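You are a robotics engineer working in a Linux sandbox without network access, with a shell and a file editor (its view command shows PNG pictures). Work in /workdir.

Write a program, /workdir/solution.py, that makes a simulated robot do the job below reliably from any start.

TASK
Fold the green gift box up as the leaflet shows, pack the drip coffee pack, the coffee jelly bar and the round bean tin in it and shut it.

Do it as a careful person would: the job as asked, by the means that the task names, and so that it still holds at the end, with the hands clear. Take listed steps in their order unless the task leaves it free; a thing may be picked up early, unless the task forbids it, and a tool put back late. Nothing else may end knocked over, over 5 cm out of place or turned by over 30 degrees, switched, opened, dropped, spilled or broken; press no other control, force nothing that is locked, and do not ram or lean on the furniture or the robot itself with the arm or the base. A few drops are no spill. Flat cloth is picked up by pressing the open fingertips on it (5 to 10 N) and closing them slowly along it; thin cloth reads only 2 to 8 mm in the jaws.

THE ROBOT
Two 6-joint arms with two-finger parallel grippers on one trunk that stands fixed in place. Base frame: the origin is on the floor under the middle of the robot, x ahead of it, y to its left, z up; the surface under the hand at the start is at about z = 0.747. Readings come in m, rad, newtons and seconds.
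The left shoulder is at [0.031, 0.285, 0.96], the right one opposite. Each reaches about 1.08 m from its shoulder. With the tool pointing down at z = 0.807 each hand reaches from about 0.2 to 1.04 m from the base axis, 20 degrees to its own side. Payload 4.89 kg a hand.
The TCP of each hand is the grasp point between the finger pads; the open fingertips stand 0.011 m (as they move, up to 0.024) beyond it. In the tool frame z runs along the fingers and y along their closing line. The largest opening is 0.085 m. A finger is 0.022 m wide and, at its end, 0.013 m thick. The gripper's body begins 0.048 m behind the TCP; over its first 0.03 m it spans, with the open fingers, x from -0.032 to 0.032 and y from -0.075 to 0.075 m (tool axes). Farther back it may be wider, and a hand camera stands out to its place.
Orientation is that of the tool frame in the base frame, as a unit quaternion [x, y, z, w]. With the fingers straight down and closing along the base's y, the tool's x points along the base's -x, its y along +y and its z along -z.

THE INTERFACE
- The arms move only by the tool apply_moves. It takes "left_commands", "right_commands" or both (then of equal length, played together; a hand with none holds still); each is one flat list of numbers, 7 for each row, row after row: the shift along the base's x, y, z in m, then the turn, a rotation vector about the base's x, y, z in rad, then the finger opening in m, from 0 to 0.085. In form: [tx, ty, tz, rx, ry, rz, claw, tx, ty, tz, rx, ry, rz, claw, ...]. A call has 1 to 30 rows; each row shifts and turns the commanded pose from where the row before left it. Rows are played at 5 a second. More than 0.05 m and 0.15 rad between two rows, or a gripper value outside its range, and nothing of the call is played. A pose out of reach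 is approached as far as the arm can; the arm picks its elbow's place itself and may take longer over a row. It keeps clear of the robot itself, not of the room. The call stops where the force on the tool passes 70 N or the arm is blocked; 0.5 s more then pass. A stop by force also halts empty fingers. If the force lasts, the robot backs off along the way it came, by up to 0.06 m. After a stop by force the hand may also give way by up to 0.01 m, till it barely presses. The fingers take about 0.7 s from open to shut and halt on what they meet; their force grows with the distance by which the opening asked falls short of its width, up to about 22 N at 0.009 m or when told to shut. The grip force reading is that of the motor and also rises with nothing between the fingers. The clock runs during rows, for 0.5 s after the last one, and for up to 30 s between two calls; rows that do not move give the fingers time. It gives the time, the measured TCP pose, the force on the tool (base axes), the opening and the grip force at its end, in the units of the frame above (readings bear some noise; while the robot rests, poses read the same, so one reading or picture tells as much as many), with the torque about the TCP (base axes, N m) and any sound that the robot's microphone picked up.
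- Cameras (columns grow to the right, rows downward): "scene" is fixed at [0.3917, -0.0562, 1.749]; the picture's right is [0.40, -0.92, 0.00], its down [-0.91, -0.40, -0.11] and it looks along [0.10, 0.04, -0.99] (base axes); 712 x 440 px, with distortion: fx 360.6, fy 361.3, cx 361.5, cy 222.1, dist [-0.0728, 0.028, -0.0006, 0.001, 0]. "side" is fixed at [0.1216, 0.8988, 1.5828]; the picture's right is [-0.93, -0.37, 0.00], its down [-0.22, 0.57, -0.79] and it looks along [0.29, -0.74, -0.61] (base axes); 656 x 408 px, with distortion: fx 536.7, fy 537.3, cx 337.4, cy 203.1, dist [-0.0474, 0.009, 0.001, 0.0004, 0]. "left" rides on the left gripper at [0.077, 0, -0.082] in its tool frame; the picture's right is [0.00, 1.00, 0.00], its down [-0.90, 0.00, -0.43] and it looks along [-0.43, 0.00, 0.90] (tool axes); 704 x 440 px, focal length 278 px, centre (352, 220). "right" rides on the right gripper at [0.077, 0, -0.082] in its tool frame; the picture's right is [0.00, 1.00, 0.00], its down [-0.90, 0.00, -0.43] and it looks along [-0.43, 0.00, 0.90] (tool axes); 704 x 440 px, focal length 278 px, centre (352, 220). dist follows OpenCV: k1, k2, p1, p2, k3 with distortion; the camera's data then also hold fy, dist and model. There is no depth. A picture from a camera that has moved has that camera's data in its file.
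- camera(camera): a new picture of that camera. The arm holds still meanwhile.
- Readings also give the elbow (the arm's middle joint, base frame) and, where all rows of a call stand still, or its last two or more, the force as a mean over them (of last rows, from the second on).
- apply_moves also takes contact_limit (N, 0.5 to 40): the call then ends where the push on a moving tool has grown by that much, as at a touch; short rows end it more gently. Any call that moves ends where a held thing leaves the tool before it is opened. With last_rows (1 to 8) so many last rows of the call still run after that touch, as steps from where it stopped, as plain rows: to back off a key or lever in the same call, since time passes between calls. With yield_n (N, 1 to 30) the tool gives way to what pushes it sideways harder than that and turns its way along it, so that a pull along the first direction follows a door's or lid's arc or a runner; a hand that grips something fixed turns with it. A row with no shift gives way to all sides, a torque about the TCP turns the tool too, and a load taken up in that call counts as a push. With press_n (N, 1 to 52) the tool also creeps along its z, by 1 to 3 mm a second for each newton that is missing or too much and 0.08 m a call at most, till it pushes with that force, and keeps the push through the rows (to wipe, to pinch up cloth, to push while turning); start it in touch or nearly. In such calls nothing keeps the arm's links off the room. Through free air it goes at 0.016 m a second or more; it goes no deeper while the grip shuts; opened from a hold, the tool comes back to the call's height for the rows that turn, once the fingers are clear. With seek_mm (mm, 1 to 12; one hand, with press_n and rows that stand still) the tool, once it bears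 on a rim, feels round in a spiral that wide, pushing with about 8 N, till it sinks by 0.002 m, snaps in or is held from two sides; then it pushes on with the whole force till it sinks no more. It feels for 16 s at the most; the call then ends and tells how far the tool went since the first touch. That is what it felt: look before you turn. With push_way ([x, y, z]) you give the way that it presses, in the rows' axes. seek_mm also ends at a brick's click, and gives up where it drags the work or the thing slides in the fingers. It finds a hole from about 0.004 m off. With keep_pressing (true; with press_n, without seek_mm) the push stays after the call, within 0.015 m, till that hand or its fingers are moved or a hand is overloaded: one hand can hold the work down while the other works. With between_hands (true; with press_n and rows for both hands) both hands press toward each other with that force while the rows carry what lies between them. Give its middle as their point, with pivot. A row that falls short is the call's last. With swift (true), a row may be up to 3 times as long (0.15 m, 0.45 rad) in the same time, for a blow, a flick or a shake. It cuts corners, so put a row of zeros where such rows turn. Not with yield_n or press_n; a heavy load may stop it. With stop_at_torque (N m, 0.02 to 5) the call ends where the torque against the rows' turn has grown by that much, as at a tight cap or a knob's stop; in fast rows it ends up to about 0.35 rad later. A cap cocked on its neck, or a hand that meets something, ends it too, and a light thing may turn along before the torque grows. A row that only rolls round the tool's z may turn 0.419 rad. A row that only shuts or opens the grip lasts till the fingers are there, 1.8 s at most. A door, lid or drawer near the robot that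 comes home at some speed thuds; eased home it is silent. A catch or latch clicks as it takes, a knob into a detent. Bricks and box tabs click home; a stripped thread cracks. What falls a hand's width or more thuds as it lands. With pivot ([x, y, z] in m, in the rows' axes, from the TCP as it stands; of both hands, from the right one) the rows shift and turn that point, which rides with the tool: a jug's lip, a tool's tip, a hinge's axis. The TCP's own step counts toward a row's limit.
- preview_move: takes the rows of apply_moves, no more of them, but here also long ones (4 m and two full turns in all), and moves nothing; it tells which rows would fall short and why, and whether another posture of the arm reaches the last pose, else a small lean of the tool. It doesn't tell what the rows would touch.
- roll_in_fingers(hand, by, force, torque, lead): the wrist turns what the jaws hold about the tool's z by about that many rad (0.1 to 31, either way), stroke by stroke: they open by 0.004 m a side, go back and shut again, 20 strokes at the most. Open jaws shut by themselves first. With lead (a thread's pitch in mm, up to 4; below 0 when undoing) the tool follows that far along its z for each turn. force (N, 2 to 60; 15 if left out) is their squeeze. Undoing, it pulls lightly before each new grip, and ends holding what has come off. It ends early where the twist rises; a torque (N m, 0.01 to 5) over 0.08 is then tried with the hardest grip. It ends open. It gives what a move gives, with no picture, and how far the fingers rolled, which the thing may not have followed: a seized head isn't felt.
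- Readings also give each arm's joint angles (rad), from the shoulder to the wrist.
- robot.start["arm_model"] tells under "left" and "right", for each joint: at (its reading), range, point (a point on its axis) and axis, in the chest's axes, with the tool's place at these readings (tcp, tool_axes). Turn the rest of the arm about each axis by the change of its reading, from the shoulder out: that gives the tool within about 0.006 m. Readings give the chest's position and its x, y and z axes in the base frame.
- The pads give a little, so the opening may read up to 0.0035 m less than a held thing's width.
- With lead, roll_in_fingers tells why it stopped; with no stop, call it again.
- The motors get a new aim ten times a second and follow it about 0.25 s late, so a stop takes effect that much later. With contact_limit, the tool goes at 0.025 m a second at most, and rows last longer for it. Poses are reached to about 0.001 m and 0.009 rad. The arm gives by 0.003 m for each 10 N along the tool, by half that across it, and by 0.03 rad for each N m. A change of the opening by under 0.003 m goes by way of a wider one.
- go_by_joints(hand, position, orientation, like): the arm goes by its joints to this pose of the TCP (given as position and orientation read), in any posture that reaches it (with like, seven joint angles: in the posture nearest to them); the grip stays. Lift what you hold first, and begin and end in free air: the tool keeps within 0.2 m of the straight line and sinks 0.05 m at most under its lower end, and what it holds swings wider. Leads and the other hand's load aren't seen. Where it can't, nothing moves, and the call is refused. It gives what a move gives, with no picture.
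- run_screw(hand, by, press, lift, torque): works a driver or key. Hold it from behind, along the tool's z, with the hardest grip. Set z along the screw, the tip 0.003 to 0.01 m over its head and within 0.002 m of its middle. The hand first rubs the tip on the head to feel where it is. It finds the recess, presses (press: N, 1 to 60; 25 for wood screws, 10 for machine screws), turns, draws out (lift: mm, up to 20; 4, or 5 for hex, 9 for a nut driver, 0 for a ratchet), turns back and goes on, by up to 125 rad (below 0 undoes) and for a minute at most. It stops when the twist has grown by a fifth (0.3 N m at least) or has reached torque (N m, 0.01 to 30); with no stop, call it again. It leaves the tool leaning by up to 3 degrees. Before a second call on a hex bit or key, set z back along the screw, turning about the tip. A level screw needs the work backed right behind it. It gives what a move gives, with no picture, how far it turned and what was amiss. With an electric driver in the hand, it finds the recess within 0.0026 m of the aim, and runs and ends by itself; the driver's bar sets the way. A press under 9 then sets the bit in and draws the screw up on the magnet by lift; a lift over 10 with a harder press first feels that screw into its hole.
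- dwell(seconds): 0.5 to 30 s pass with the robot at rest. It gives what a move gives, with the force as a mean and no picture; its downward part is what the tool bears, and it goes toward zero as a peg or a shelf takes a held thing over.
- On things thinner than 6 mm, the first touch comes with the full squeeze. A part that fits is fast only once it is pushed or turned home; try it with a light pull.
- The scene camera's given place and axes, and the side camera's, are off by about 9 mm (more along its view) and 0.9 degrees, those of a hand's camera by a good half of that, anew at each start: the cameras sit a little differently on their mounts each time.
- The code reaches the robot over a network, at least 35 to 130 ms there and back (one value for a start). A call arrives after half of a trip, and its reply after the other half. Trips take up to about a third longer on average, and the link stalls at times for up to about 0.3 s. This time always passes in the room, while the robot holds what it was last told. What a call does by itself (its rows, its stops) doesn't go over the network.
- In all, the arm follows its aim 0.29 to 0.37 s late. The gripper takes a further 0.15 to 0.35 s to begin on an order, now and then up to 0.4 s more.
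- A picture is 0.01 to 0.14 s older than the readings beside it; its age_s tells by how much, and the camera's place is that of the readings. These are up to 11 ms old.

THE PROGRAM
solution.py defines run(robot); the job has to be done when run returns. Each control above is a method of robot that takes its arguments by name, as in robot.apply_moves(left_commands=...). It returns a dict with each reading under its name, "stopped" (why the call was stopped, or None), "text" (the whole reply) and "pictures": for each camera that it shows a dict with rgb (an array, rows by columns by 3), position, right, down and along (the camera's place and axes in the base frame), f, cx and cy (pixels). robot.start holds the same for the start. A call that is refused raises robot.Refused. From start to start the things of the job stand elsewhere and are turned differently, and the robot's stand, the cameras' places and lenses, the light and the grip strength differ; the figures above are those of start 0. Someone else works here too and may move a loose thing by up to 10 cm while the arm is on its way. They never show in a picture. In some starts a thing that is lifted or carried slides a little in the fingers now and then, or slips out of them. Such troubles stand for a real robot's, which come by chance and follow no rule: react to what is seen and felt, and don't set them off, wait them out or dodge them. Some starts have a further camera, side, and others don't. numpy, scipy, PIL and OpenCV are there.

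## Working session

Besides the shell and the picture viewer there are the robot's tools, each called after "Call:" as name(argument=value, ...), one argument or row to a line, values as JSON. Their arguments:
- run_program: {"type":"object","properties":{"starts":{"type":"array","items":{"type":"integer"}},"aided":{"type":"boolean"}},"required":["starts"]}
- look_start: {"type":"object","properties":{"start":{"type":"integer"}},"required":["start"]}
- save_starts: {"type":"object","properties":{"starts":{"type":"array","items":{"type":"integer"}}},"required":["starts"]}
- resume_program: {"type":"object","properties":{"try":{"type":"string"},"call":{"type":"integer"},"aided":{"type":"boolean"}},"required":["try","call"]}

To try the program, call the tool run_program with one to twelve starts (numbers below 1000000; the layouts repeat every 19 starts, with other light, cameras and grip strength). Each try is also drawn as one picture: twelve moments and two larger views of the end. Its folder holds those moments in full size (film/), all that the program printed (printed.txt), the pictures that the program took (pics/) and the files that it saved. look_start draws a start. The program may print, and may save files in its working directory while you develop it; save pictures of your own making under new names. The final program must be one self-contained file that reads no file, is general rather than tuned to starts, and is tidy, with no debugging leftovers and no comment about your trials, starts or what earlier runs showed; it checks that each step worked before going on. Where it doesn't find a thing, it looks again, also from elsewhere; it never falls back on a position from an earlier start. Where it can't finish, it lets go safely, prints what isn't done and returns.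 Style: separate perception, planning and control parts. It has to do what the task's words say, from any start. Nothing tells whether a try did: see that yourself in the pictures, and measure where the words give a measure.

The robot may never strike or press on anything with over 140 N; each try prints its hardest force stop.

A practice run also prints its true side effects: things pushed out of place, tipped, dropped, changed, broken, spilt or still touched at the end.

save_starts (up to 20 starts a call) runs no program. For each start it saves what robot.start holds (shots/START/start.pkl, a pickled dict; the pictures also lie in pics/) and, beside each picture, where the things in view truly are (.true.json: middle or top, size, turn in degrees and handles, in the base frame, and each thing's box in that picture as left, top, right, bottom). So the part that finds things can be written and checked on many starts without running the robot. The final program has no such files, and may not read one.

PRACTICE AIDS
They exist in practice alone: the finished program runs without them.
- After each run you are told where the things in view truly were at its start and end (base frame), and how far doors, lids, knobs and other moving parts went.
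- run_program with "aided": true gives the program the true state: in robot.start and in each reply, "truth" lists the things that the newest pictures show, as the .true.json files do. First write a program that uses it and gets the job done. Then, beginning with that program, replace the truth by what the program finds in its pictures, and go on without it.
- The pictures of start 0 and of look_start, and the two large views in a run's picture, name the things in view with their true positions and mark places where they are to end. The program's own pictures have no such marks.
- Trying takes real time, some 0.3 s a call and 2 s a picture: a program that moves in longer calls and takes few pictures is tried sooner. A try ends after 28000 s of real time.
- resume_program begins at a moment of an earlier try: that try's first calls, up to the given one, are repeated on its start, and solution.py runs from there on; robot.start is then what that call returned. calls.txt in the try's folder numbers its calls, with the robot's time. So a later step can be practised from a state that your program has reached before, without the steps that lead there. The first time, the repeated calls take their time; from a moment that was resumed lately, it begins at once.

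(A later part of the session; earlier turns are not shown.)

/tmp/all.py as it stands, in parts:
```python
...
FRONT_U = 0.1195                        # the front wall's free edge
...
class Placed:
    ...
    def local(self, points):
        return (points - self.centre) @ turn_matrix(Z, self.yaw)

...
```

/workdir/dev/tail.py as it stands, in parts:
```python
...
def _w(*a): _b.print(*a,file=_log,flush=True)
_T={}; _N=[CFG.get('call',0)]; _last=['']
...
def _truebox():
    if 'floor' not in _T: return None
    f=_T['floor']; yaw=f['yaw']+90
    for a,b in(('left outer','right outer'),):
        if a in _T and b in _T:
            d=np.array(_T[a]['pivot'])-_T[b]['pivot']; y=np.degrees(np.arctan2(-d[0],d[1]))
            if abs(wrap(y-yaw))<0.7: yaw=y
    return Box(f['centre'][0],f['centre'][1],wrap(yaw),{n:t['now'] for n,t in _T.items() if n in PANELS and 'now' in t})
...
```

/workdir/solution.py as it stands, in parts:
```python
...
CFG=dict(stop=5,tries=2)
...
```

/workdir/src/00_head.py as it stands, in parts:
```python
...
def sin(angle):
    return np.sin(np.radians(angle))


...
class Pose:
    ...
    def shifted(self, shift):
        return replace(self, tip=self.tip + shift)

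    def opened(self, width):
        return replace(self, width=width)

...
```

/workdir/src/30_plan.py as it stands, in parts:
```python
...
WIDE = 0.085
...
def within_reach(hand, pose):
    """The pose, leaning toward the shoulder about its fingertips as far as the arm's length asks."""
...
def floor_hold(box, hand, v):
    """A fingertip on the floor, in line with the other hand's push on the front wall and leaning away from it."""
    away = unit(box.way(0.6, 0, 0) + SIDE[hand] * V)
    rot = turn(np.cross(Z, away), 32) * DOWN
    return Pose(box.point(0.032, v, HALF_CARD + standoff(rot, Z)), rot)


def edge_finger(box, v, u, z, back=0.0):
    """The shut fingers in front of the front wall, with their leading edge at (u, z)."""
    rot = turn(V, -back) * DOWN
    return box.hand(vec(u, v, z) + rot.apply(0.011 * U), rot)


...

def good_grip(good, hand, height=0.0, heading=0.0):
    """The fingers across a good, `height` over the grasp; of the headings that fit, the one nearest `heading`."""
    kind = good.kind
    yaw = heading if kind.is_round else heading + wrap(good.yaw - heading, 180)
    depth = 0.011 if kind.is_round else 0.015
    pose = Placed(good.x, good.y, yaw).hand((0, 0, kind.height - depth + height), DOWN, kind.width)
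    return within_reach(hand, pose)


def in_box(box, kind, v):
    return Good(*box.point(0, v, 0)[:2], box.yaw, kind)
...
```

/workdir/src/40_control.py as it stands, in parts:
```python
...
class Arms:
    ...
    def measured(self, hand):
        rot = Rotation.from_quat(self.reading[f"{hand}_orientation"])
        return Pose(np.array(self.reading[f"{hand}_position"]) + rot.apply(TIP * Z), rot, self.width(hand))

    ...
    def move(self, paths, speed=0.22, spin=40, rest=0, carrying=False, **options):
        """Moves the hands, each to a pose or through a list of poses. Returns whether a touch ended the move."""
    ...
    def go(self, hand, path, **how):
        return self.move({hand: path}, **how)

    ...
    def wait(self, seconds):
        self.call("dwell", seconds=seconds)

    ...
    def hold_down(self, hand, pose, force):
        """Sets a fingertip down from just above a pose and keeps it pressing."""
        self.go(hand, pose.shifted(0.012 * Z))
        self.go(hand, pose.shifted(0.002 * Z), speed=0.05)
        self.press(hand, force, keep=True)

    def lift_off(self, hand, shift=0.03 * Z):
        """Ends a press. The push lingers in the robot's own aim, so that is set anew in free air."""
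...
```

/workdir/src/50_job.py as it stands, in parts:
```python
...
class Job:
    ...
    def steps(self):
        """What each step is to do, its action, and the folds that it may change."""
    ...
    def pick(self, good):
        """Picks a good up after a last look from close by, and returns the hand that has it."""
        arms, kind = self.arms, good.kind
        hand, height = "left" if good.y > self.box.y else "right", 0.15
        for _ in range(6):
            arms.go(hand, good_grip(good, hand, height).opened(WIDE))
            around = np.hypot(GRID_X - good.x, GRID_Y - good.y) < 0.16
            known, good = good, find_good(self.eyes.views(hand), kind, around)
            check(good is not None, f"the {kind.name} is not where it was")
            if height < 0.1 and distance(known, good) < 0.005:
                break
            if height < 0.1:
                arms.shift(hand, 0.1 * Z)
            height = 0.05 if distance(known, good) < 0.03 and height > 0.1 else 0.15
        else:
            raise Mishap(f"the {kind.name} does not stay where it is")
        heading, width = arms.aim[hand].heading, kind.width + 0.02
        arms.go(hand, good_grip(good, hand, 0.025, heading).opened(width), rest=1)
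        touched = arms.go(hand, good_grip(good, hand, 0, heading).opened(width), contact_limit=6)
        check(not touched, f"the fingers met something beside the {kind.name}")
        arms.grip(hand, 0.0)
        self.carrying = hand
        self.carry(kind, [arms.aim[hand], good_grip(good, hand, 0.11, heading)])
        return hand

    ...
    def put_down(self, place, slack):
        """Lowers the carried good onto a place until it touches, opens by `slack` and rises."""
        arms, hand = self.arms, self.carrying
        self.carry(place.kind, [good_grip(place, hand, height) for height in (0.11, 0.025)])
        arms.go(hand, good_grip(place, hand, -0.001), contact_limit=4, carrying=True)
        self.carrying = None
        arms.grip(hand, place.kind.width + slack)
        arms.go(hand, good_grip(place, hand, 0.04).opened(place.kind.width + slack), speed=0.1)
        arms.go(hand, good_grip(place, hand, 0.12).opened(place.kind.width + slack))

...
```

```bash
cd /workdir && cat src/60_run.py dev/tail.py dev/build.sh
```

```text
def run(robot):
    job = Job(robot)
    steps = job.steps()
    for done, (what, action, folds) in enumerate(steps):
        try:
            job.attempt(action, folds)
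        except Mishap as mishap:
            with suppress(Mishap):
                job.withdraw()
            print(f"Could not {what}: {mishap}.")
            print("Not done: " + "; ".join(what for what, _, _ in steps[done:]) + ".")
            return
    print("The box is folded, packed and shut.")
# ---------------------------------------------------------------- development tail
import builtins as _b, sys as _sys, pickle as _pk, os as _os, traceback as _tb, time as _time, json as _json
_log=open('log.txt','a')
def print(*a): _b.print('!!',*a,file=_log,flush=True)
def _w(*a): _b.print(*a,file=_log,flush=True)
_T={}; _N=[CFG.get('call',0)]; _last=['']
def _short(n):
    n=n.replace('green gift box','').strip()
    return {'':'floor','front wall':'front','back wall':'back','tuck flap':'tuck'}.get(n,n.replace('lid wing','wing').replace('outer wall','outer').replace('wall top','bridge').replace('inner wall','inner'))
def _ab(n): return ''.join(w[0] for w in n.split()) if ' ' in n else n[:2]
def _note(r):
    for t in r.get('truth') or []: _T[_short(t['name'])]=t
def _truebox():
    if 'floor' not in _T: return None
    f=_T['floor']; yaw=f['yaw']+90
    for a,b in(('left outer','right outer'),):
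        if a in _T and b in _T:
            d=np.array(_T[a]['pivot'])-_T[b]['pivot']; y=np.degrees(np.arctan2(-d[0],d[1]))
            if abs(wrap(y-yaw))<0.7: yaw=y
    return Box(f['centre'][0],f['centre'][1],wrap(yaw),{n:t['now'] for n,t in _T.items() if n in PANELS and 'now' in t})
def _where():
    f=_sys._getframe(2); out=[]
    while f:
        if isinstance(f.f_locals.get('self'),Job) and f.f_code.co_name not in('attempt','<lambda>'): out.append(f'{f.f_code.co_name}:{f.f_lineno}')
        f=f.f_back
    return '<'.join(out[:2])
_prev={}
class _Spy:
    def __init__(s,robot): s.r=robot; s.start=robot.start; s.Refused=robot.Refused; _note(robot.start)
    def __getattr__(s,name):
        def f(**k):
            _N[0]+=1; r=getattr(s.r,name)(**k); _note(r)
            if name=='camera':
                p=r['pictures'][k['camera']]; p['_n']=_N[0]; return r
            hs=[h for h in HANDS if h+'_commands' in k or k.get('hand')==h]
            line=f"  {_N[0]} {r['t']:.0f}s {_where()} "+' '.join(f"{h[0].upper()}{np.round(r[h+'_force']).astype(int).tolist()}w{r[h+'_width']*1e3:.1f}".replace(' ','') for h in hs)
            b=_truebox()
            if b is not None:
                now={'x':round(b.x*1e3),'y':round(b.y*1e3),'yaw':round(b.yaw),'tilt':_T['floor'].get('tilt',0),**{_ab(n):round(a) for n,a in b.folds.items()}}
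                for kd in GOODS:
                    if kd.name in _T: t=_T[kd.name]; now[kd.name.split()[-2][:3]]=(*[round(x*1e3) for x in t['centre'][:2]],round(t['centre'][2]*1e3-747),round(t['yaw']),t.get('tilt',0))
                ch={n:a for n,a in now.items() if n not in _prev or np.abs(np.subtract(a,_prev[n])).max()>=2}; _prev.update(ch)
                line+=' '+' '.join(f'{n}={a}'.replace(' ','') for n,a in ch.items())
            _w(line)
            for l in r['text'].split('\n'):
                if l.split(':')[0].split('_')[0] not in('t','left','right','chest position','chest axes','stops so far') and 'joints allow' not in l and 'as much as was asked' not in l and l!=_last[0]:
                    _w('   >>',l[:260])
                    if 'hardest' in l: _last[0]=l
            return r
        return f
_fit=fit_box
def fit_box(views,box,unsure,far=False):
    t0=_time.time(); out=_fit(views,box,unsure,far); b=out[0]; t=_truebox()
    line=f"LOOK {_N[0]} {_where()} {'FAR ' if far else ''}ag{out[1]:.2f} d{out[2]*1e3:.1f} "
    if t is not None:
        e=t.local(b.centre)*1e3; line+=f"e({e[0]:.1f},{e[1]:.1f},{wrap(b.yaw-t.yaw):.1f}) "+' '.join(f"{_ab(n)}={b.value(n):.0f}/{a:.0f}" for n,a in t.folds.items() if n in unsure or abs(b.value(n)-a)>6)
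    else: line+=f"({b.x*1e3:.0f},{b.y*1e3:.0f},{b.yaw:.1f}) "+' '.join(f"{_ab(n)}={b.value(n):.0f}" for n in unsure)
    _w(line)
    with open('looks.jsonl','a') as f: f.write(_json.dumps(dict(call=_N[0],where=_where(),pics=[(v._n,v.name,v.mount.tolist()) for v in views],prior=vars(box),unsure=unsure,far=far,got=vars(b),true=t and vars(t)),default=float)+'\n')
    return out
_vi=View.__init__
def _vinit(s,name,picture,mount): _vi(s,name,picture,mount); s._n=picture.get('_n',0)
View.__init__=_vinit
_fg=find_good
def find_good(views,kind,region):
    g=_fg(views,kind,region); t=_T.get(kind.name)
    line=f"GOOD {_N[0]} {kind.name.split()[-2]} "
    if g is None: line+='none'
    else: line+=f"({g.x*1e3:.0f},{g.y*1e3:.0f},{g.yaw:.0f}) q{fit_good(views,g)[1]:.2f}"+(f" e({(g.x-t['centre'][0])*1e3:.1f},{(g.y-t['centre'][1])*1e3:.1f},{0 if kind.is_round else wrap(g.yaw-t['yaw'],180):.0f})" if t else '')
    _w(line); return g
_cal=Eyes.calibrate
def _calibrate(s,views):
    b=_cal(s,views); t=_truebox()
    _w('CAL',b and (round(b.x,4),round(b.y,4),round(b.yaw,2)),b and t and (np.round(t.local(b.centre)*1e3,1)[:2].tolist(),round(wrap(b.yaw-t.yaw),2)),[(v._n,v.name[0]) for v in views]); return b
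Eyes.calibrate=_calibrate
def run(robot):
    job=Job(_Spy(robot)); first=0; t0=_time.time()
    if 'state' in CFG:
        st=_pk.load(open(CFG['state'],'rb')); first=st['step']; job.eyes.mounts=st['mounts']; job.holder=st['holder']; _T.update(st['truth'])
        job.box=Box(**st['box']); job.layout=Layout(st['table'],Placed(0,st['y0'])); job.arms.aim={h:Pose(t,Rotation.from_quat(q),w) for h,(t,q,w) in st['aim'].items()}; y0=st['y0']
    steps=job.steps()
    for i,(what,action,folds) in list(enumerate(steps))[first:CFG.get('stop',99)]:
        _w(f'== {i} {what} call {_N[0]} real {_time.time()-t0:.0f}s')
        if i:
            if i==1: y0=job.box.y
            _pk.dump(dict(step=i,call=_N[0],mounts=job.eyes.mounts,holder=job.holder,truth=_T,box=vars(job.box),table=job.layout.table,y0=y0,aim={h:(p.tip,p.rot.as_quat(),p.width) for h,p in job.arms.aim.items()}),open(f'state{i}.pkl','wb'))
        try: job.attempt(action,folds,CFG.get('tries',4))
        except Mishap as m:
            _w('!! FAILED',what,m); _b.print('FAILED',what)
            with suppress(Mishap): job.withdraw()
            return
        except Exception: _w('!! CRASH',_tb.format_exc()); _b.print('CRASH',what); return
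    _w(f'== end call {_N[0]} real {_time.time()-t0:.0f}s'); _b.print('END')
#!/bin/bash
# build.sh final | build.sh "stop=3,tries=2" | build.sh "stop=9" RUN STEP
cd /workdir; cat src/*.py > solution.py
[ "$1" = final ] && exit 0
X=""
if [ -n "$2" ]; then f=$(ls -d /workdir/runs/$2*/ | head -1)state$3.pkl; c=$(python3 -c "import pickle;print(pickle.load(open('$f','rb'))['call'])"); X="state='$f',call=$c,"; echo "resume $(basename $(dirname $f)) call $c"; fi
printf "\n\nCFG=dict($X$1)\n" >> solution.py; cat dev/tail.py >> solution.py
python3 -m pyflakes solution.py 2>/dev/null | grep -v redefin | head
```

```bash
cd /workdir && ls runs | tail -8; cat dev/lib2.py | head -150; grep -n "def edge_lift" -A45 dev/steps.py
```

```text
034_start15
035_start5
036_start0
036_start14
036_start18
036_start5
037_start15
037_start5
exec(open('/workdir/dev/lib1.py').read())
deg=np.degrees
def ext(w): return float(np.interp(w,[0,0.02,0.04,0.06,0.085],[0.024,0.024,0.0225,0.019,0.011]))
def Rv(ax,d): return R.from_rotvec(unit(ax)*rad(d))
U,V,Z=A(1,0,0),A(0,1,0),A(0,0,1)
SG={'left':1,'right':-1}; OTHER={'left':'right','right':'left'}
def pad(B,pt,rot,w,side=None):
    """pose with the inner bottom edge of the finger on side (box dir) at pt (box coords); rot in box frame"""
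    r=B.R*rot; p=B.p(*pt)
    if side is not None:
        y=r.apply([0,1,0]); p=p-y*np.sign(y@B.d(*side))*w/2
    return P(p+r.apply([0,0,TIP-ext(w)]),r,w)
def hold(b,B,h,pt,rot,f=15,w=0.0):
    H=pad(B,pt,rot,w)
    b.move(**{h:[H.sh([0,0,0.1]),H.sh([0,0,0.002])]})
    b.move(**{h:b.cmd[h]},hold=7,press_n=f,push_way=[0,0,-1],keep_pressing=True)
def snap(b,*c):
    for x in c: b.cam(x)
def loc(B,p): return B.R.inv().apply(p-B.c)
D=frame((0,0,-1),(-1,0,0))
def go(b,h,p,**k): return b.move(**{h:p},**k)
def sync(b,h):
    w=b.cmd[h].w; b.cmd[h]=b.meas(h); b.cmd[h].w=w
def hold(b,B,h,pt,rot,f=15,w=0.0,up=0.1):
    H=pad(B,pt,rot,w)
    go(b,h,[H.sh([0,0,up]),H.sh([0,0,0.012])]); go(b,h,H.sh([0,0,0.002]),v=0.05)
    go(b,h,b.cmd[h],hold=5,press_n=f,push_way=[0,0,-1],keep_pressing=True)
def release(b,h,up=0.025):
    go(b,h,b.cmd[h].sh([0,0,up]),hold=1); sync(b,h)
def arcpt(hinge,d,r,t): return A(*hinge)-A(*d)*r*np.cos(rad(t))+Z*r*np.sin(rad(t))
def touch_edge(b,B,h,edge,d,rot,gap=0.004,up=0.08):
    d=A(*d); p=A(*edge)-d*(0.011+gap)
    go(b,h,[pad(B,p+Z*up,rot,0),pad(B,p+Z*0.012,rot,0)]); go(b,h,pad(B,p+Z*0.003,rot,0),v=0.05)
    go(b,h,b.cmd[h],hold=5,press_n=4); z0=loc(B,b.meas(h).tip)
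    go(b,h,b.cmd[h].sh([0,0,-0.0007]),hold=5,press_n=7,push_way=list(B.d(*d))); print('down',z0,'edge',loc(B,b.meas(h).tip),b.force(h))
    return b.cmd[h]
def edge_arc(B,st,d,L,pts):
    d=A(*d); return [st.sh(B.d(*(d*(L-r*np.cos(rad(t)))+Z*r*np.sin(rad(t))))) for t,r in pts]
def two_stage(B,st,d,L):
    s1=edge_arc(B,st,d,L,[(0,L-0.0012),(8,L-0.0015),(18,L-0.002),(30,L-0.002),(42,L-0.002)])
    rel=edge_arc(B,st,d,L,[(42,L+0.008),(20,L+0.008),(2,L+0.004)])
    s2=edge_arc(B,st,d,L,[(2,L-0.0015),(12,L-0.002),(24,L-0.003),(36,L-0.003),(48,L-0.004),(58,L-0.006)])
    return s1,rel,s2
def jump(b,h,p):
    b.r=b.robot.go_by_joints(hand=h,position=list(map(float,p.tcp)),orientation=list(map(float,p.rot.as_quat())),like=list(b.r[h+'_joint angles'])); b.note(b.r)
    b.cmd[h]=P(p.tip,p.rot,b.cmd[h].w)
def dwell(b,t):
    b.r=b.robot.dwell(seconds=t); b.note(b.r)
13:def edge_lift(b,h,edge,d,L,rot,N,top=0.044,ff=1.4):
14-    for i in range(5):
15-        B=tb(b); a=sum(ang(b,n) for n in N); print('angle',a)
16-        if a>13: return B
17-        d=A(*d); st=touch_edge(b,B,h,edge,d,rot,up=0.05 if i else 0.1)
18-        arc=[st.sh(B.d(*(d*ff*(L-np.sqrt(L*L-z*z))+Z*z))) for z in np.arange(0.0055,top+1e-6,0.0055)]
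19-        go(b,h,arc,hold=7,press_n=8,push_way=list(B.d(*d))); b.show('lift',N,[h])
20-        go(b,h,pad(B,A(*edge)-d*0.025+Z*0.05,rot,0)); resync(b,h)
21-    raise SystemExit('lift failed')
22-def front(b):
23-    N=['front wall','back wall','lid']
24-    B=tb(b); h='left'; o='right'; s=1; v0=0.035
25-    go(b,h,pad(B,(-0.135,v0+0.1,0.2),D,0))
26-    hold(b,B,o,(0.035,v0-0.01,0.006),Rv(V,15)*Rv(U,30)*D,f=22)
27-    B=edge_lift(b,h,(-0.12,v0,0),U,0.062,D,N[:1])
28-    at=lambda r,t: pad(B,arcpt((-0.056,v0,0),U,r,t)-U*0.011,D,0)
29-    go(b,h,[at(0.072,4),at(0.064,4)]+[at(r,t) for r,t in((0.057,12),(0.057,25),(0.057,38),(0.055,52),(0.048,68),(0.045,85),(0.045,100))],v=0.1,hold=8); b.show('up',N)
30-    assert ang(b,'front wall')>80
31-    go(b,h,b.cmd[h].sh(B.d(-0.03,0,0.06))); resync(b,h); b.show('free',N)
32-    base=Rv(U,-s*30)*frame((0,0,-1),(0,-s,0))
33-    def flip(phi,psi,w=0.0,r0=0.03):
34-        f=rad(phi); r=0.112+0.002*min(1,phi/30)
35-        c=A(0.056-r*np.cos(f),v0,r*np.sin(f)+0.00075); rr=Rv(V,phi+psi-90)
36-        return pad(B,c+rr.apply([0,0,r0-0.00075]),rr*base,w)
37-    go(b,h,[flip(0,70,0.06,0.09),flip(0,70,0.06,0.03)])
38-    go(b,h,flip(0,70),hold=3); b.show('pinch',N); assert b.r['left_width']>0.0008
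39-    go(b,h,flip(0,90))
40-    release(b,o)
41-    go(b,o,b.cmd[o].sh(B.d(0,-0.15,0.1)))
42-    hold(b,B,o,(0.215,-0.055,0.0095),Rv(V,12)*Rv(U,45)*frame((0,0,-1),V))
43-    go(b,h,[flip(p,max(90-p,0)) for p in (10,20,30,45,60,75,90,105,120,130,136)],v=0.15); dwell(b,9); snap(b,'scene'); b.show('flip',N+['right front ear','right outer wall'])
44-    go(b,h,[flip(p,0) for p in (120,105,90)]); b.show('back',N)
45-    release(b,o); go(b,o,b.cmd[o].sh(B.d(0,-0.2,0.1)))
46-    go(b,h,[flip(p,90-p) for p in (75,60,45,30,15,0)],v=0.15); snap(b,'scene'); b.show('back',N)
47-    go(b,h,[flip(0,p) for p in (105,120,136.5)],v=0.1); dwell(b,9); b.show('over',N)
48-    go(b,h,[flip(0,p) for p in (120,105,90)],v=0.1)
49-    go(b,h,flip(0,90,0.05),hold=2)
50-    go(b,h,flip(0,90,0.05,0.14)); snap(b,'scene'); b.show('free',N)
51-def ear_path(B,s,e,th,top=130,z=0.02,r=0.034):
52-    """e=-1 front, +1 back; th wall angle"""
53-    t=rad(th); n=A(-e*np.sin(t),0,np.cos(t)); out=[]
54-    for om in (-18,0,22,45,67,90,110,top):
55-        w=rad(om); nrm=-n*np.cos(w)+V*s*np.sin(w)
56-        c=A(e*(0.056+z/np.tan(t)),s*0.0885,z); dirn=A(-e*np.sin(w),s*np.cos(w),0)
57-        m=unit(nrm*A(1,1,0)); dirn=np.cross(Z,m); dirn*=np.sign(dirn@A(-e*np.sin(w),s*np.cos(w),0))
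58-        sup=0.011*abs(m[0])+0.0065*abs(m[1])+0.00075
```

```bash
cd /workdir && cut -c1-170 runs/037_start15/log.txt | head -70; echo ------; cut -c1-170 runs/037_start5/log.txt | head -70
```

```text
== 0 find the blank call 0 real 0s
  1 3s survey:1122 L[0,0,0]w85.4 R[0,0,0]w85.3 x=583 y=46 yaw=11 tilt=0 rfe=0 ro=0 rb=0 ri=0 fr=0 rbe=0 ba=0 li=0 rw=0 lfe=0 lb=0 lbe=0 lo=0 lw=0 cof=(548,461,11,-125,0) 
  4 7s survey:1122 L[0,-1,0]w85.4 R[1,0,0]w85.3 
  6 10s survey:1122 L[0,1,0]w85.4 R[1,0,0]w85.3 
  9 15s survey:1122 L[0,-1,0]w85.4 R[0,0,0]w85.3 
  11 18s park:1033<survey:1125 L[-1,0,0]w85.4 R[0,0,-1]w85.3 
CAL (np.float64(0.5837), np.float64(0.0462), np.float64(11.67)) ([0.7, 0.0], np.float64(0.23)) [(2, 'l'), (3, 'r'), (5, 'l'), (7, 'r'), (8, 'l'), (10, 'r'), (12, 's'), (1
== 1 move the goods out of the way call 15 real 18s
GOOD 18 coffee (549,461,54) q0.97 e(1.0,0.0,-0)
GOOD 18 jelly none
GOOD 18 bean (531,-242,0) q0.71 e(0.0,0.0,0)
  19 24s find:1136<clear_table:1185 L[0,0,-1]w85.4 R[1,0,0]w85.3 
GOOD 22 jelly none
  23 27s find:1136<clear_table:1185 L[0,0,0]w85.4 R[0,0,0]w85.3 
GOOD 26 jelly none
  27 29s find:1136<clear_table:1185 L[-1,0,1]w85.4 R[-1,0,0]w85.3 
GOOD 30 jelly (465,259,-102) q0.90 e(0.0,-3.5,0)
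  31 32s pick:1148<clear_table:1192 R[1,0,0]w85.3 
GOOD 32 bean (532,-242,0) q0.68 e(1.0,0.0,0)
  33 34s pick:1148<clear_table:1192 R[0,0,1]w85.3 
GOOD 34 bean (531,-241,0) q0.72 e(0.0,0.5,0)
  35 35s pick:1160<clear_table:1192 R[0,0,0]w75.1 
  36 37s pick:1161<clear_table:1192 R[0,0,0]w75.1 
  37 40s pick:1163<clear_table:1192 R[0,0,0]w54.8 
  38 42s carry:1169<pick:1165 R[1,0,0]w54.8 bea=(530,-242,11,27,0)
  39 43s carry:1169<put_down:1175 R[0,0,0]w54.8 
  40 45s put_down:1176<clear_table:1193 R[0,0,1]w54.8 
  41 47s put_down:1178<clear_table:1193 R[1,0,0]w74.8 
  42 48s put_down:1179<clear_table:1193 R[-1,0,0]w74.8 
  43 49s put_down:1180<clear_table:1193 R[0,0,0]w74.8 
  44 50s park:1033<clear_table:1194 L[0,0,0]w85.4 R[1,1,0]w84.9 
LOOK 47 look:1049<clear_table:1195 ag0.92 d0.2 e(0.8,0.2,0.3) 
GOOD 50 coffee (549,461,54) q0.98 e(1.0,0.0,-0)
GOOD 50 jelly none
GOOD 50 bean (530,-241,0) q0.68 e(0.0,1.0,0)
  51 54s find:1136<clear_table:1185 L[0,-1,0]w85.4 R[0,0,0]w84.9 
GOOD 54 jelly none
  55 56s find:1136<clear_table:1185 L[1,-1,0]w85.4 R[0,1,0]w84.9 
GOOD 58 jelly none
  59 59s find:1136<clear_table:1185 L[0,0,0]w85.4 R[0,0,0]w84.9 
GOOD 62 jelly (466,262,79) q0.88 e(1.0,0.0,1)
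  63 62s pick:1148<clear_table:1192 R[0,0,1]w84.9 
GOOD 64 bean (532,-241,0) q0.68 e(1.5,1.0,0)
  65 63s pick:1148<clear_table:1192 R[0,0,0]w84.9 
GOOD 66 bean (531,-240,0) q0.72 e(0.5,2.0,0)
  67 64s pick:1160<clear_table:1192 R[0,1,0]w74.7 
  68 66s pick:1161<clear_table:1192 R[0,-1,0]w74.7 
  69 68s pick:1163<clear_table:1192 R[0,0,0]w54.8 bea=(530,-239,11,27,0)
  70 70s carry:1169<pick:1165 R[0,0,0]w55.3 
  71 72s carry:1169<put_down:1175 R[0,0,0]w55.3 
  72 73s put_down:1176<clear_table:1193 R[-1,0,1]w55.3 
  73 76s put_down:1178<clear_table:1193 R[0,0,0]w75.3 
  74 77s put_down:1179<clear_table:1193 R[0,0,0]w75.3 
  75 78s put_down:1180<clear_table:1193 R[0,0,0]w75.3 
  76 79s park:1033<clear_table:1194 L[0,-1,-1]w85.4 R[0,0,0]w85.1 
LOOK 79 look:1049<clear_table:1195 ag0.91 d0.2 e(0.6,0.3,0.3) 
GOOD 82 coffee (549,460,54) q0.98 e(1.0,-1.0,-0)
GOOD 82 jelly none
GOOD 82 bean (530,-238,0) q0.65 e(-0.5,1.0,0)
  83 83s find:1136<clear_table:1185 L[0,0,0]w85.4 R[0,1,0]w85.1 
GOOD 86 jelly none
  87 85s find:1136<clear_table:1185 L[0,0,0]w85.4 R[1,0,0]w85.1 
GOOD 90 jelly none
  91 88s find:1136<clear_table:1185 L[0,0,0]w85.4 R[0,-1,0]w85.1 
GOOD 94 jelly (466,262,-101) q0.92 e(0.5,-0.5,1)
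  95 90s pick:1148<clear_table:1192 R[0,-1,1]w85.1 
GOOD 96 bean (531,-238,0) q0.69 e(0.5,1.0,0)
  97 92s pick:1148<clear_table:1192 R[0,0,0]w85.1 
GOOD 98 bean (531,-237,0) q0.74 e(0.5,1.5,0)
  99 94s pick:1160<clear_table:1192 R[0,0,1]w75.5 
------
== 0 find the blank call 0 real 0s
  1 4s survey:1122 L[-1,0,0]w85.1 R[0,2,0]w85.1 x=719 y=25 yaw=-145 tilt=0 tu=0 li=0 lw=0 ri=0 rb=0 rw=0 ba=0 lbe=0 ro=0 rfe=0 rbe=0 fr=0 lo=0 cof=(633,453,11,66,0) jel=(
  4 8s survey:1122 L[1,0,-1]w85.1 R[1,0,0]w85.1 
  6 12s survey:1122 L[0,0,0]w85.1 R[0,0,0]w85.1 lb=0 lfe=0
  9 17s survey:1122 L[0,0,1]w85.1 R[0,0,0]w85.1 
  11 19s park:1033<survey:1125 L[0,0,-1]w85.1 R[0,-1,0]w85.1 
CAL (np.float64(0.7184), np.float64(0.0243), np.float64(-144.51)) ([0.9, 0.3], np.float64(0.32)) [(2, 'l'), (3, 'r'), (5, 'l'), (7, 'r'), (8, 'l'), (10, 'r'), (12, 's'), 
== 1 move the goods out of the way call 15 real 19s
GOOD 18 coffee (634,453,67) q0.95 e(0.5,0.0,1)
GOOD 18 jelly (959,319,54) q0.94 e(-1.0,-1.0,-0)
GOOD 18 bean (656,-377,0) q0.61 e(1.0,2.0,0)
== 2 raise the front wall call 18 real 23s
  19 29s close_in:1059<raise_front:1207 L[-1,0,0]w0.0 R[-1,-1,-1]w0.2 
LOOK 22 look:1049<close_in:1060 ag0.95 d0.3 e(0.7,0.1,0.2) 
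  23 30s raise_front:1209 R[0,0,1]w0.2 
  24 31s raise_front:1209 R[0,0,1]w0.2 
  25 33s raise_front:1209 R[-1,0,6]w0.2 
  26 34s raise_front:1211 L[-1,0,-1]w0.0 
  27 36s raise_front:1212 L[4,3,0]w0.0 x=717
  28 38s raise_front:1213 L[0,0,1]w0.0 x=714 y=21
  29 43s raise_front:1214  
  30 44s raise_front:1215 L[0,0,0]w0.0 
LOOK 33 look:1049<raise_front:1217 ag0.95 d0.3 e(-0.5,-0.1,0.0) fr=0/-0
!! Trying again: the front wall's edge did not come up.
  34 46s withdraw:1076 L[1,0,0]w0.0 
  35 47s withdraw:1076 L[0,0,0]w0.0 
  36 48s withdraw:1077 L[1,0,0]w0.0 
  37 49s withdraw:1076 R[0,0,-1]w0.2 
  38 50s withdraw:1076 R[-1,0,-1]w0.2 
  39 52s withdraw:1077 R[-1,-1,0]w0.2 
  40 56s park:1033<withdraw:1080 L[-1,0,1]w85.3 R[-1,-1,0]w85.1 
LOOK 43 look:1049 ag0.94 d0.2 e(-0.2,-0.0,0.1) fr=-1/-0
  44 62s close_in:1059<raise_front:1207 L[0,1,0]w0.0 R[0,0,0]w0.0 
LOOK 47 look:1049<close_in:1060 ag0.93 d0.3 e(-0.2,-0.1,0.0) 
  48 63s raise_front:1209 R[0,1,0]w0.0 
  49 64s raise_front:1209 R[0,-1,0]w0.0 
  50 66s raise_front:1209 R[-1,0,5]w0.0 
  51 67s raise_front:1211 L[0,-1,0]w0.0 
  52 69s raise_front:1212 L[3,3,0]w0.0 
  53 71s raise_front:1213 L[0,-1,0]w0.0 x=707 y=16
  54 76s raise_front:1214  
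  55 77s raise_front:1215 L[0,-1,0]w0.0 
LOOK 58 look:1049<raise_front:1217 ag0.96 d0.3 e(0.2,0.0,-0.0) fr=0/0
!! Trying again: the front wall's edge did not come up.
  59 79s withdraw:1076 L[-1,-1,-1]w0.0 
  60 80s withdraw:1076 L[0,0,0]w0.0 
  61 81s withdraw:1077 L[0,-1,0]w0.0 
  62 82s withdraw:1076 R[1,0,0]w0.0 
  63 83s withdraw:1076 R[0,0,0]w0.0 
  64 85s withdraw:1077 R[-1,0,0]w0.0 
  65 89s park:1033<withdraw:1080 L[-1,0,0]w85.2 R[1,1,0]w85.2 
LOOK 68 look:1049 ag0.93 d0.2 e(0.5,0.3,0.1) fr=-1/0
!! FAILED raise the front wall it failed at every try
  69 91s park:1033<withdraw:1080 L[1,0,0]w85.2 R[0,-1,0]w85.2 
```

```bash
cd /workdir && ls -t dev | head -12; for s in 0 14 18 5; do echo "--- $s"; ls runs/036_start$s; cut -c1-200 runs/036_start$s/log.txt | head -24; done; grep -n "ramp" -B3 -A28 dev/steps5.py | head -90
```

```text
m.png
dry.py
build.sh
tail.py
m2.png
t_shots.py
steps4.py
steps3.py
steps2.py
lib1.py
l.sh
model.py
--- 0
calls.txt
film
film.png
log.txt
pics
printed.txt
solution.py
down 10 L e[0 0 1] F[0 0 2] R e[0 0 0] F[-1  0  3] y -87.0 0 fw=-0 bw=-0
[-0.0837  0.0397 -0.0108]
edge 12 L e[-1  0  1] F[-4 -1  0] R e[1 0 0] F[2 1 4] y -87.0 0 fw=0 bw=-0
[0.002  0.0009 0.    ]
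[0.011  0.0004 0.    ]
12 14 L e[-2  0  0] F[-3  0  1] R e[1 0 0] F[2 1 4] y -87.0 4 fw=2 bw=4
[ 0.025  -0.0003  0.    ]
30 16 L e[-1  0  0] F[-1 -1  0] R e[0 0 0] F[-1 -1  4] y -87.0 0 fw=0 bw=0
[ 0.025  -0.0003  0.    ]
up 18 L e[0 0 0] F[ 0 -1  0] R e[ 0 -1  0] F[-1  1  4] y -87.0 0 fw=0 bw=0
--- 14
calls.txt
film
film.png
log.txt
pics
printed.txt
solution.py
down 10 L e[0 0 0] F[-1  0  4] R e[1 0 2] F[ 0 -1  6] y -36.0 0 fw=-0 bw=-0
[-0.0835 -0.0406 -0.01  ]
edge 11 L e[1 1 0] F[1 2 4] R e[-1 -2  2] F[-2 -4  5] y -36.0 0 fw=-0 bw=0
[ 0.0014 -0.0002  0.    ]
[ 0.0114 -0.0004  0.    ]
12 13 L e[1 1 0] F[1 2 3] R e[ 0 -1 -1] F[-1 -3  0] y -36.0 3 fw=2 bw=3
[ 0.0272 -0.      0.    ]
30 15 L e[0 1 0] F[1 1 4] R e[ 0 -1  0] F[-2 -3  0] y -36.0 8 fw=6 bw=8
[0.0308 0.0001 0.    ]
up 16 L e[0 0 0] F[1 1 3] R e[0 0 0] F[0 0 0] y -36.0 0 fw=-0 bw=0
--- 18
calls.txt
film
film.png
log.txt
pics
printed.txt
solution.py
down 9 L e[-2  0  2] F[-2 -1  8] R e[0 0 0] F[-1  0  4] y -149.0 0 fw=-0 bw=-0
[-0.0841  0.0384 -0.0103]
edge 10 L e[-1  1  2] F[-3  2  8] R e[0 0 0] F[-1  0  4] y -149.0 0 fw=-0 bw=0
[0. 0. 0.]
[0. 0. 0.]
12 12 L e[ 0  0 -1] F[ 0  0 -1] R e[0 0 0] F[-1  0  4] y -149.0 0 fw=-0 bw=0
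[0. 0. 0.]
30 14 L e[-1  0  0] F[-1  0  1] R e[0 0 0] F[-1 -1  5] y -149.0 0 fw=-0 bw=0
[0. 0. 0.]
up 16 L e[0 1 0] F[ 0  0 -1] R e[0 0 0] F[-2  0  4] y -149.0 0 fw=-0 bw=0
--- 5
calls.txt
film
film.png
log.txt
pics
printed.txt
solution.py
down 11 L e[0 0 2] F[-1 -1  3] R e[0 0 0] F[0 0 4] y 125.0 0 fw=-0 bw=-0
[-0.0839 -0.0401 -0.0101]
edge 12 L e[1 1 2] F[2 2 2] R e[0 0 0] F[-1 -1  4] y 125.0 0 fw=-0 bw=-0
[0.0006 0.0008 0.    ]
[0.01   0.0003 0.    ]
12 14 L e[1 1 0] F[4 2 0] R e[0 0 0] F[-2 -1  4] y 125.0 3 fw=2 bw=3
[0.0264 0.0011 0.    ]
30 16 L e[1 1 0] F[2 2 0] R e[0 0 0] F[0 0 3] y 126.0 8 fw=6 bw=8
[0.0314 0.0012 0.    ]
up 18 L e[0 0 0] F[-1  0 -1] R e[0 0 0] F[0 0 4] y 126.0 0 fw=-0 bw=0grep: dev/steps5.py: No such file or directory
```

```bash
cd /workdir && python3 - <<'E'
import re
p='dev/tail.py'; s=open(p).read()
s=s.replace("    steps=job.steps()\n","    if 'exp' in CFG:\n        try: exec(open('/workdir/dev/'+CFG['exp']+'.py').read(),{**globals(),'job':job,'arms':job.arms})\n        except Exception: _w('!! CRASH',_tb.format_exc())\n        return\n    steps=job.steps()\n")
open(p,'w').write(s)
p='src/30_plan.py'; s=open(p).read()
s=s.replace('''def good_grip(good, hand, height=0.0, heading=0.0):''','''def good_grip(good, hand, height=0.0, heading=0.0, width=0.0):''')
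s=s.replace("    return within_reach(hand, pose)\n\n\ndef in_box","    return within_reach(hand, pose).opened(width)\n\n\ndef in_box")
open(p,'w').write(s)
p='src/50_job.py'; s=open(p).read()
s=s.replace("good_grip(good, hand, height).opened(WIDE)","good_grip(good, hand, height, width=WIDE)")
s=s.replace("good_grip(good, hand, 0.025, heading).opened(width)","good_grip(good, hand, 0.025, heading, width)")
s=s.replace("good_grip(good, hand, 0, heading).opened(width)","good_grip(good, hand, 0, heading, width)")
s=s.replace("good_grip(place, hand, 0.04).opened(place.kind.width + slack)","good_grip(place, hand, 0.04, width=place.kind.width + slack)")
s=s.replace("good_grip(place, hand, 0.12).opened(place.kind.width + slack)","good_grip(place, hand, 0.12, width=place.kind.width + slack)")
open(p,'w').write(s)
E
cat > dev/e1.py <<'E'
hand='left'; other='right'; v=-0.035
B=_truebox()
_w(_T['front'])
arms.move({hand: edge_finger(B, v, -0.135, 0.08), other: floor_hold(B, other, v).shifted(0.08 * Z)})
arms.hold_down(other, floor_hold(B, other, v), 10)
def rep(tag):
    B=_truebox(); m=arms.measured(hand); lead=B.local(m.tip+m.rot.apply(-0.011*U)); a=_T['front']['now']
    _w(f"##  {tag} a={a} edge_z={63.5*sin(a):.2f} lead=({lead[0]*1e3:.1f},{lead[2]*1e3:.2f}) delta={63.5*sin(a)-lead[2]*1e3:.2f} F={np.round(B.local(B.centre+np.array(arms.reading[hand+'_force'])),1)}")
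for depth,back in ((0.0015,0),(0.003,0),(0.006,0),(0.003,-2),(0.006,-2),(0.009,-2)):
    B=_truebox(); _w('## trial',depth,back)
    arms.go(hand,edge_finger(B,v,-FRONT_U-0.005,0.006,back))
    arms.go(hand,[edge_finger(B,v,-FRONT_U-0.005,-depth,back)],speed=0.03,rest=2); rep('down')
    arms.go(hand,[edge_finger(B,v,-FRONT_U+0.004,-depth,back)],speed=0.03,rest=2); rep('edge')
    arms.go(hand,[edge_finger(B,v,-FRONT_U+0.007,0.0055,back)],speed=0.03,rest=2); rep('up')
    arms.wait(3); rep('wait')
    arms.go(hand,edge_finger(B,v,-FRONT_U-0.01,0.008,back)); rep('off')
    arms.lift_off(other,0.012*Z); arms.hold_down(other, floor_hold(_truebox(), other, v), 10)
E
dev/build.sh "exp='e1'" 037_start5 2
```

```text
resume 037_start5 call 18
```

Call:
resume_program(
  try="037_start5",
  call=18,
  aided=true,
)

```text
start 5: the program ran to its end; ended at 123 s after 70 calls; force stops 0; side effects: gift is still touched; picture: runs/038_start5/film.png
truly, at the start (base frame, m): green gift box middle [0.719, 0.025, 0.748], turned 125.0 degrees; drip coffee pack middle [0.633, 0.453, 0.758], turned 66.0 degrees; green gift box inside top [0.715, 0.022, 0.749], turned 125.0 degrees; coffee jelly bar middle [0.96, 0.32, 0.757], turned -126.0 degrees; round bean tin middle [0.655, -0.379, 0.758], turned 170.0 degrees; green gift box tuck flap middle [0.508, -0.125, 0.748], turned to -0.0 degrees (shut 90.0, open 0.0); green gift box lid middle [0.576, -0.077, 0.748], turned to -0.0 degrees (shut 90.0, open 0.0); green gift box left lid wing middle [0.637, -0.164, 0.748], turned to 0.0 degrees (shut 90.0, open 0.0); green gift box right inner wall middle [0.608, 0.18, 0.748], turned to 0.0 degrees (shut 90.0, open 0.0); green gift box right wall top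 middle [0.628, 0.153, 0.748], turned to 0.0 degrees (shut 90.0, open 0.0); green gift box right lid wing middle [0.514, 0.01, 0.748], turned to 0.0 degrees (shut 90.0, open 0.0); green gift box back wall middle [0.647, -0.026, 0.748], turned to -0.0 degrees (shut 90.0, open 0.0); green gift box left back ear middle [0.714, -0.118, 0.748], turned to 0.0 degrees (shut 90.0, open 0.0); green gift box right outer wall middle [0.648, 0.125, 0.748], turned to -0.0 degrees (shut 90.0, open 0.0); green gift box right front ear middle [0.724, 0.167, 0.748], turned to -0.0 degrees (shut 90.0, open 0.0); green gift box right back ear middle [0.583, 0.067, 0.748], turned to 0.0 degrees (shut 90.0, open 0.0)
truly, at the end (base frame, m): green gift box middle [0.704, 0.013, 0.748], turned 127.0 degrees; drip coffee pack middle [0.633, 0.453, 0.758], turned 66.0 degrees; green gift box inside top [0.701, 0.011, 0.749], turned 127.0 degrees; coffee jelly bar middle [0.96, 0.32, 0.757], turned -126.0 degrees; round bean tin middle [0.655, -0.379, 0.758], turned 170.0 degrees; green gift box back wall middle [0.633, -0.039, 0.748], turned to 0.0 degrees (shut 90.0, open 0.0); green gift box front wall middle [0.774, 0.066, 0.748], turned to 0.1 degrees (shut 90.0, open 0.0); green gift box right back ear middle [0.567, 0.052, 0.748], turned to 0.1 degrees (shut 90.0, open 0.0); green gift box right front ear middle [0.705, 0.156, 0.748], turned to -0.0 degrees (shut 90.0, open 0.0); green gift box right outer wall middle [0.63, 0.112, 0.748], turned to 0.1 degrees (shut 90.0, open 0.0); green gift box lid middle [0.564, -0.091, 0.748], turned to -0.0 degrees (shut 90.0, open 0.0); green gift box right wall top middle [0.609, 0.139, 0.748], turned to 0.0 degrees (shut 90.0, open 0.0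); green gift box left back ear middle [0.703, -0.129, 0.748], turned to 0.0 degrees (shut 90.0, open 0.0); green gift box right lid wing middle [0.499, -0.007, 0.748], turned to -0.0 degrees (shut 90.0, open 0.0); green gift box left outer wall middle [0.778, -0.085, 0.748], turned to 0.1 degrees (shut 90.0, open 0.0); green gift box left front ear middle [0.841, -0.025, 0.748], turned to -0.0 degrees (shut 90.0, open 0.0)
truly, parts that move: green gift box tuck flap turns from 90 (shut) to 0 (open) degrees: -0 at the start, -0 to -0 on the way, -0 at the end; green gift box lid turns from 90 (shut) to 0 (open) degrees: -0 at the start, -0.1 to -0 on the way, -0 at the end; green gift box left lid wing turns from 90 (shut) to 0 (open) degrees: 0 at the start, 0 to 0 on the way, 0 at the end; green gift box right inner wall turns from 90 (shut) to 0 (open) degrees: 0 at the start, 0 to 0 on the way, -0 at the end; green gift box right wall top turns from 90 (shut) to 0 (open) degrees: 0 at the start, 0 to 0 on the way, 0 at the end; green gift box right lid wing turns from 90 (shut) to 0 (open) degrees: 0 at the start, 0 to 0 on the way, -0 at the end; green gift box back wall turns from 90 (shut) to 0 (open) degrees: -0 at the start, -0 to 0.1 on the way, 0 at the end; green gift box left back ear turns from 90 (shut) to 0 (open) degrees: 0 at the start, 0 to 0 on the way, 0 at the end
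```

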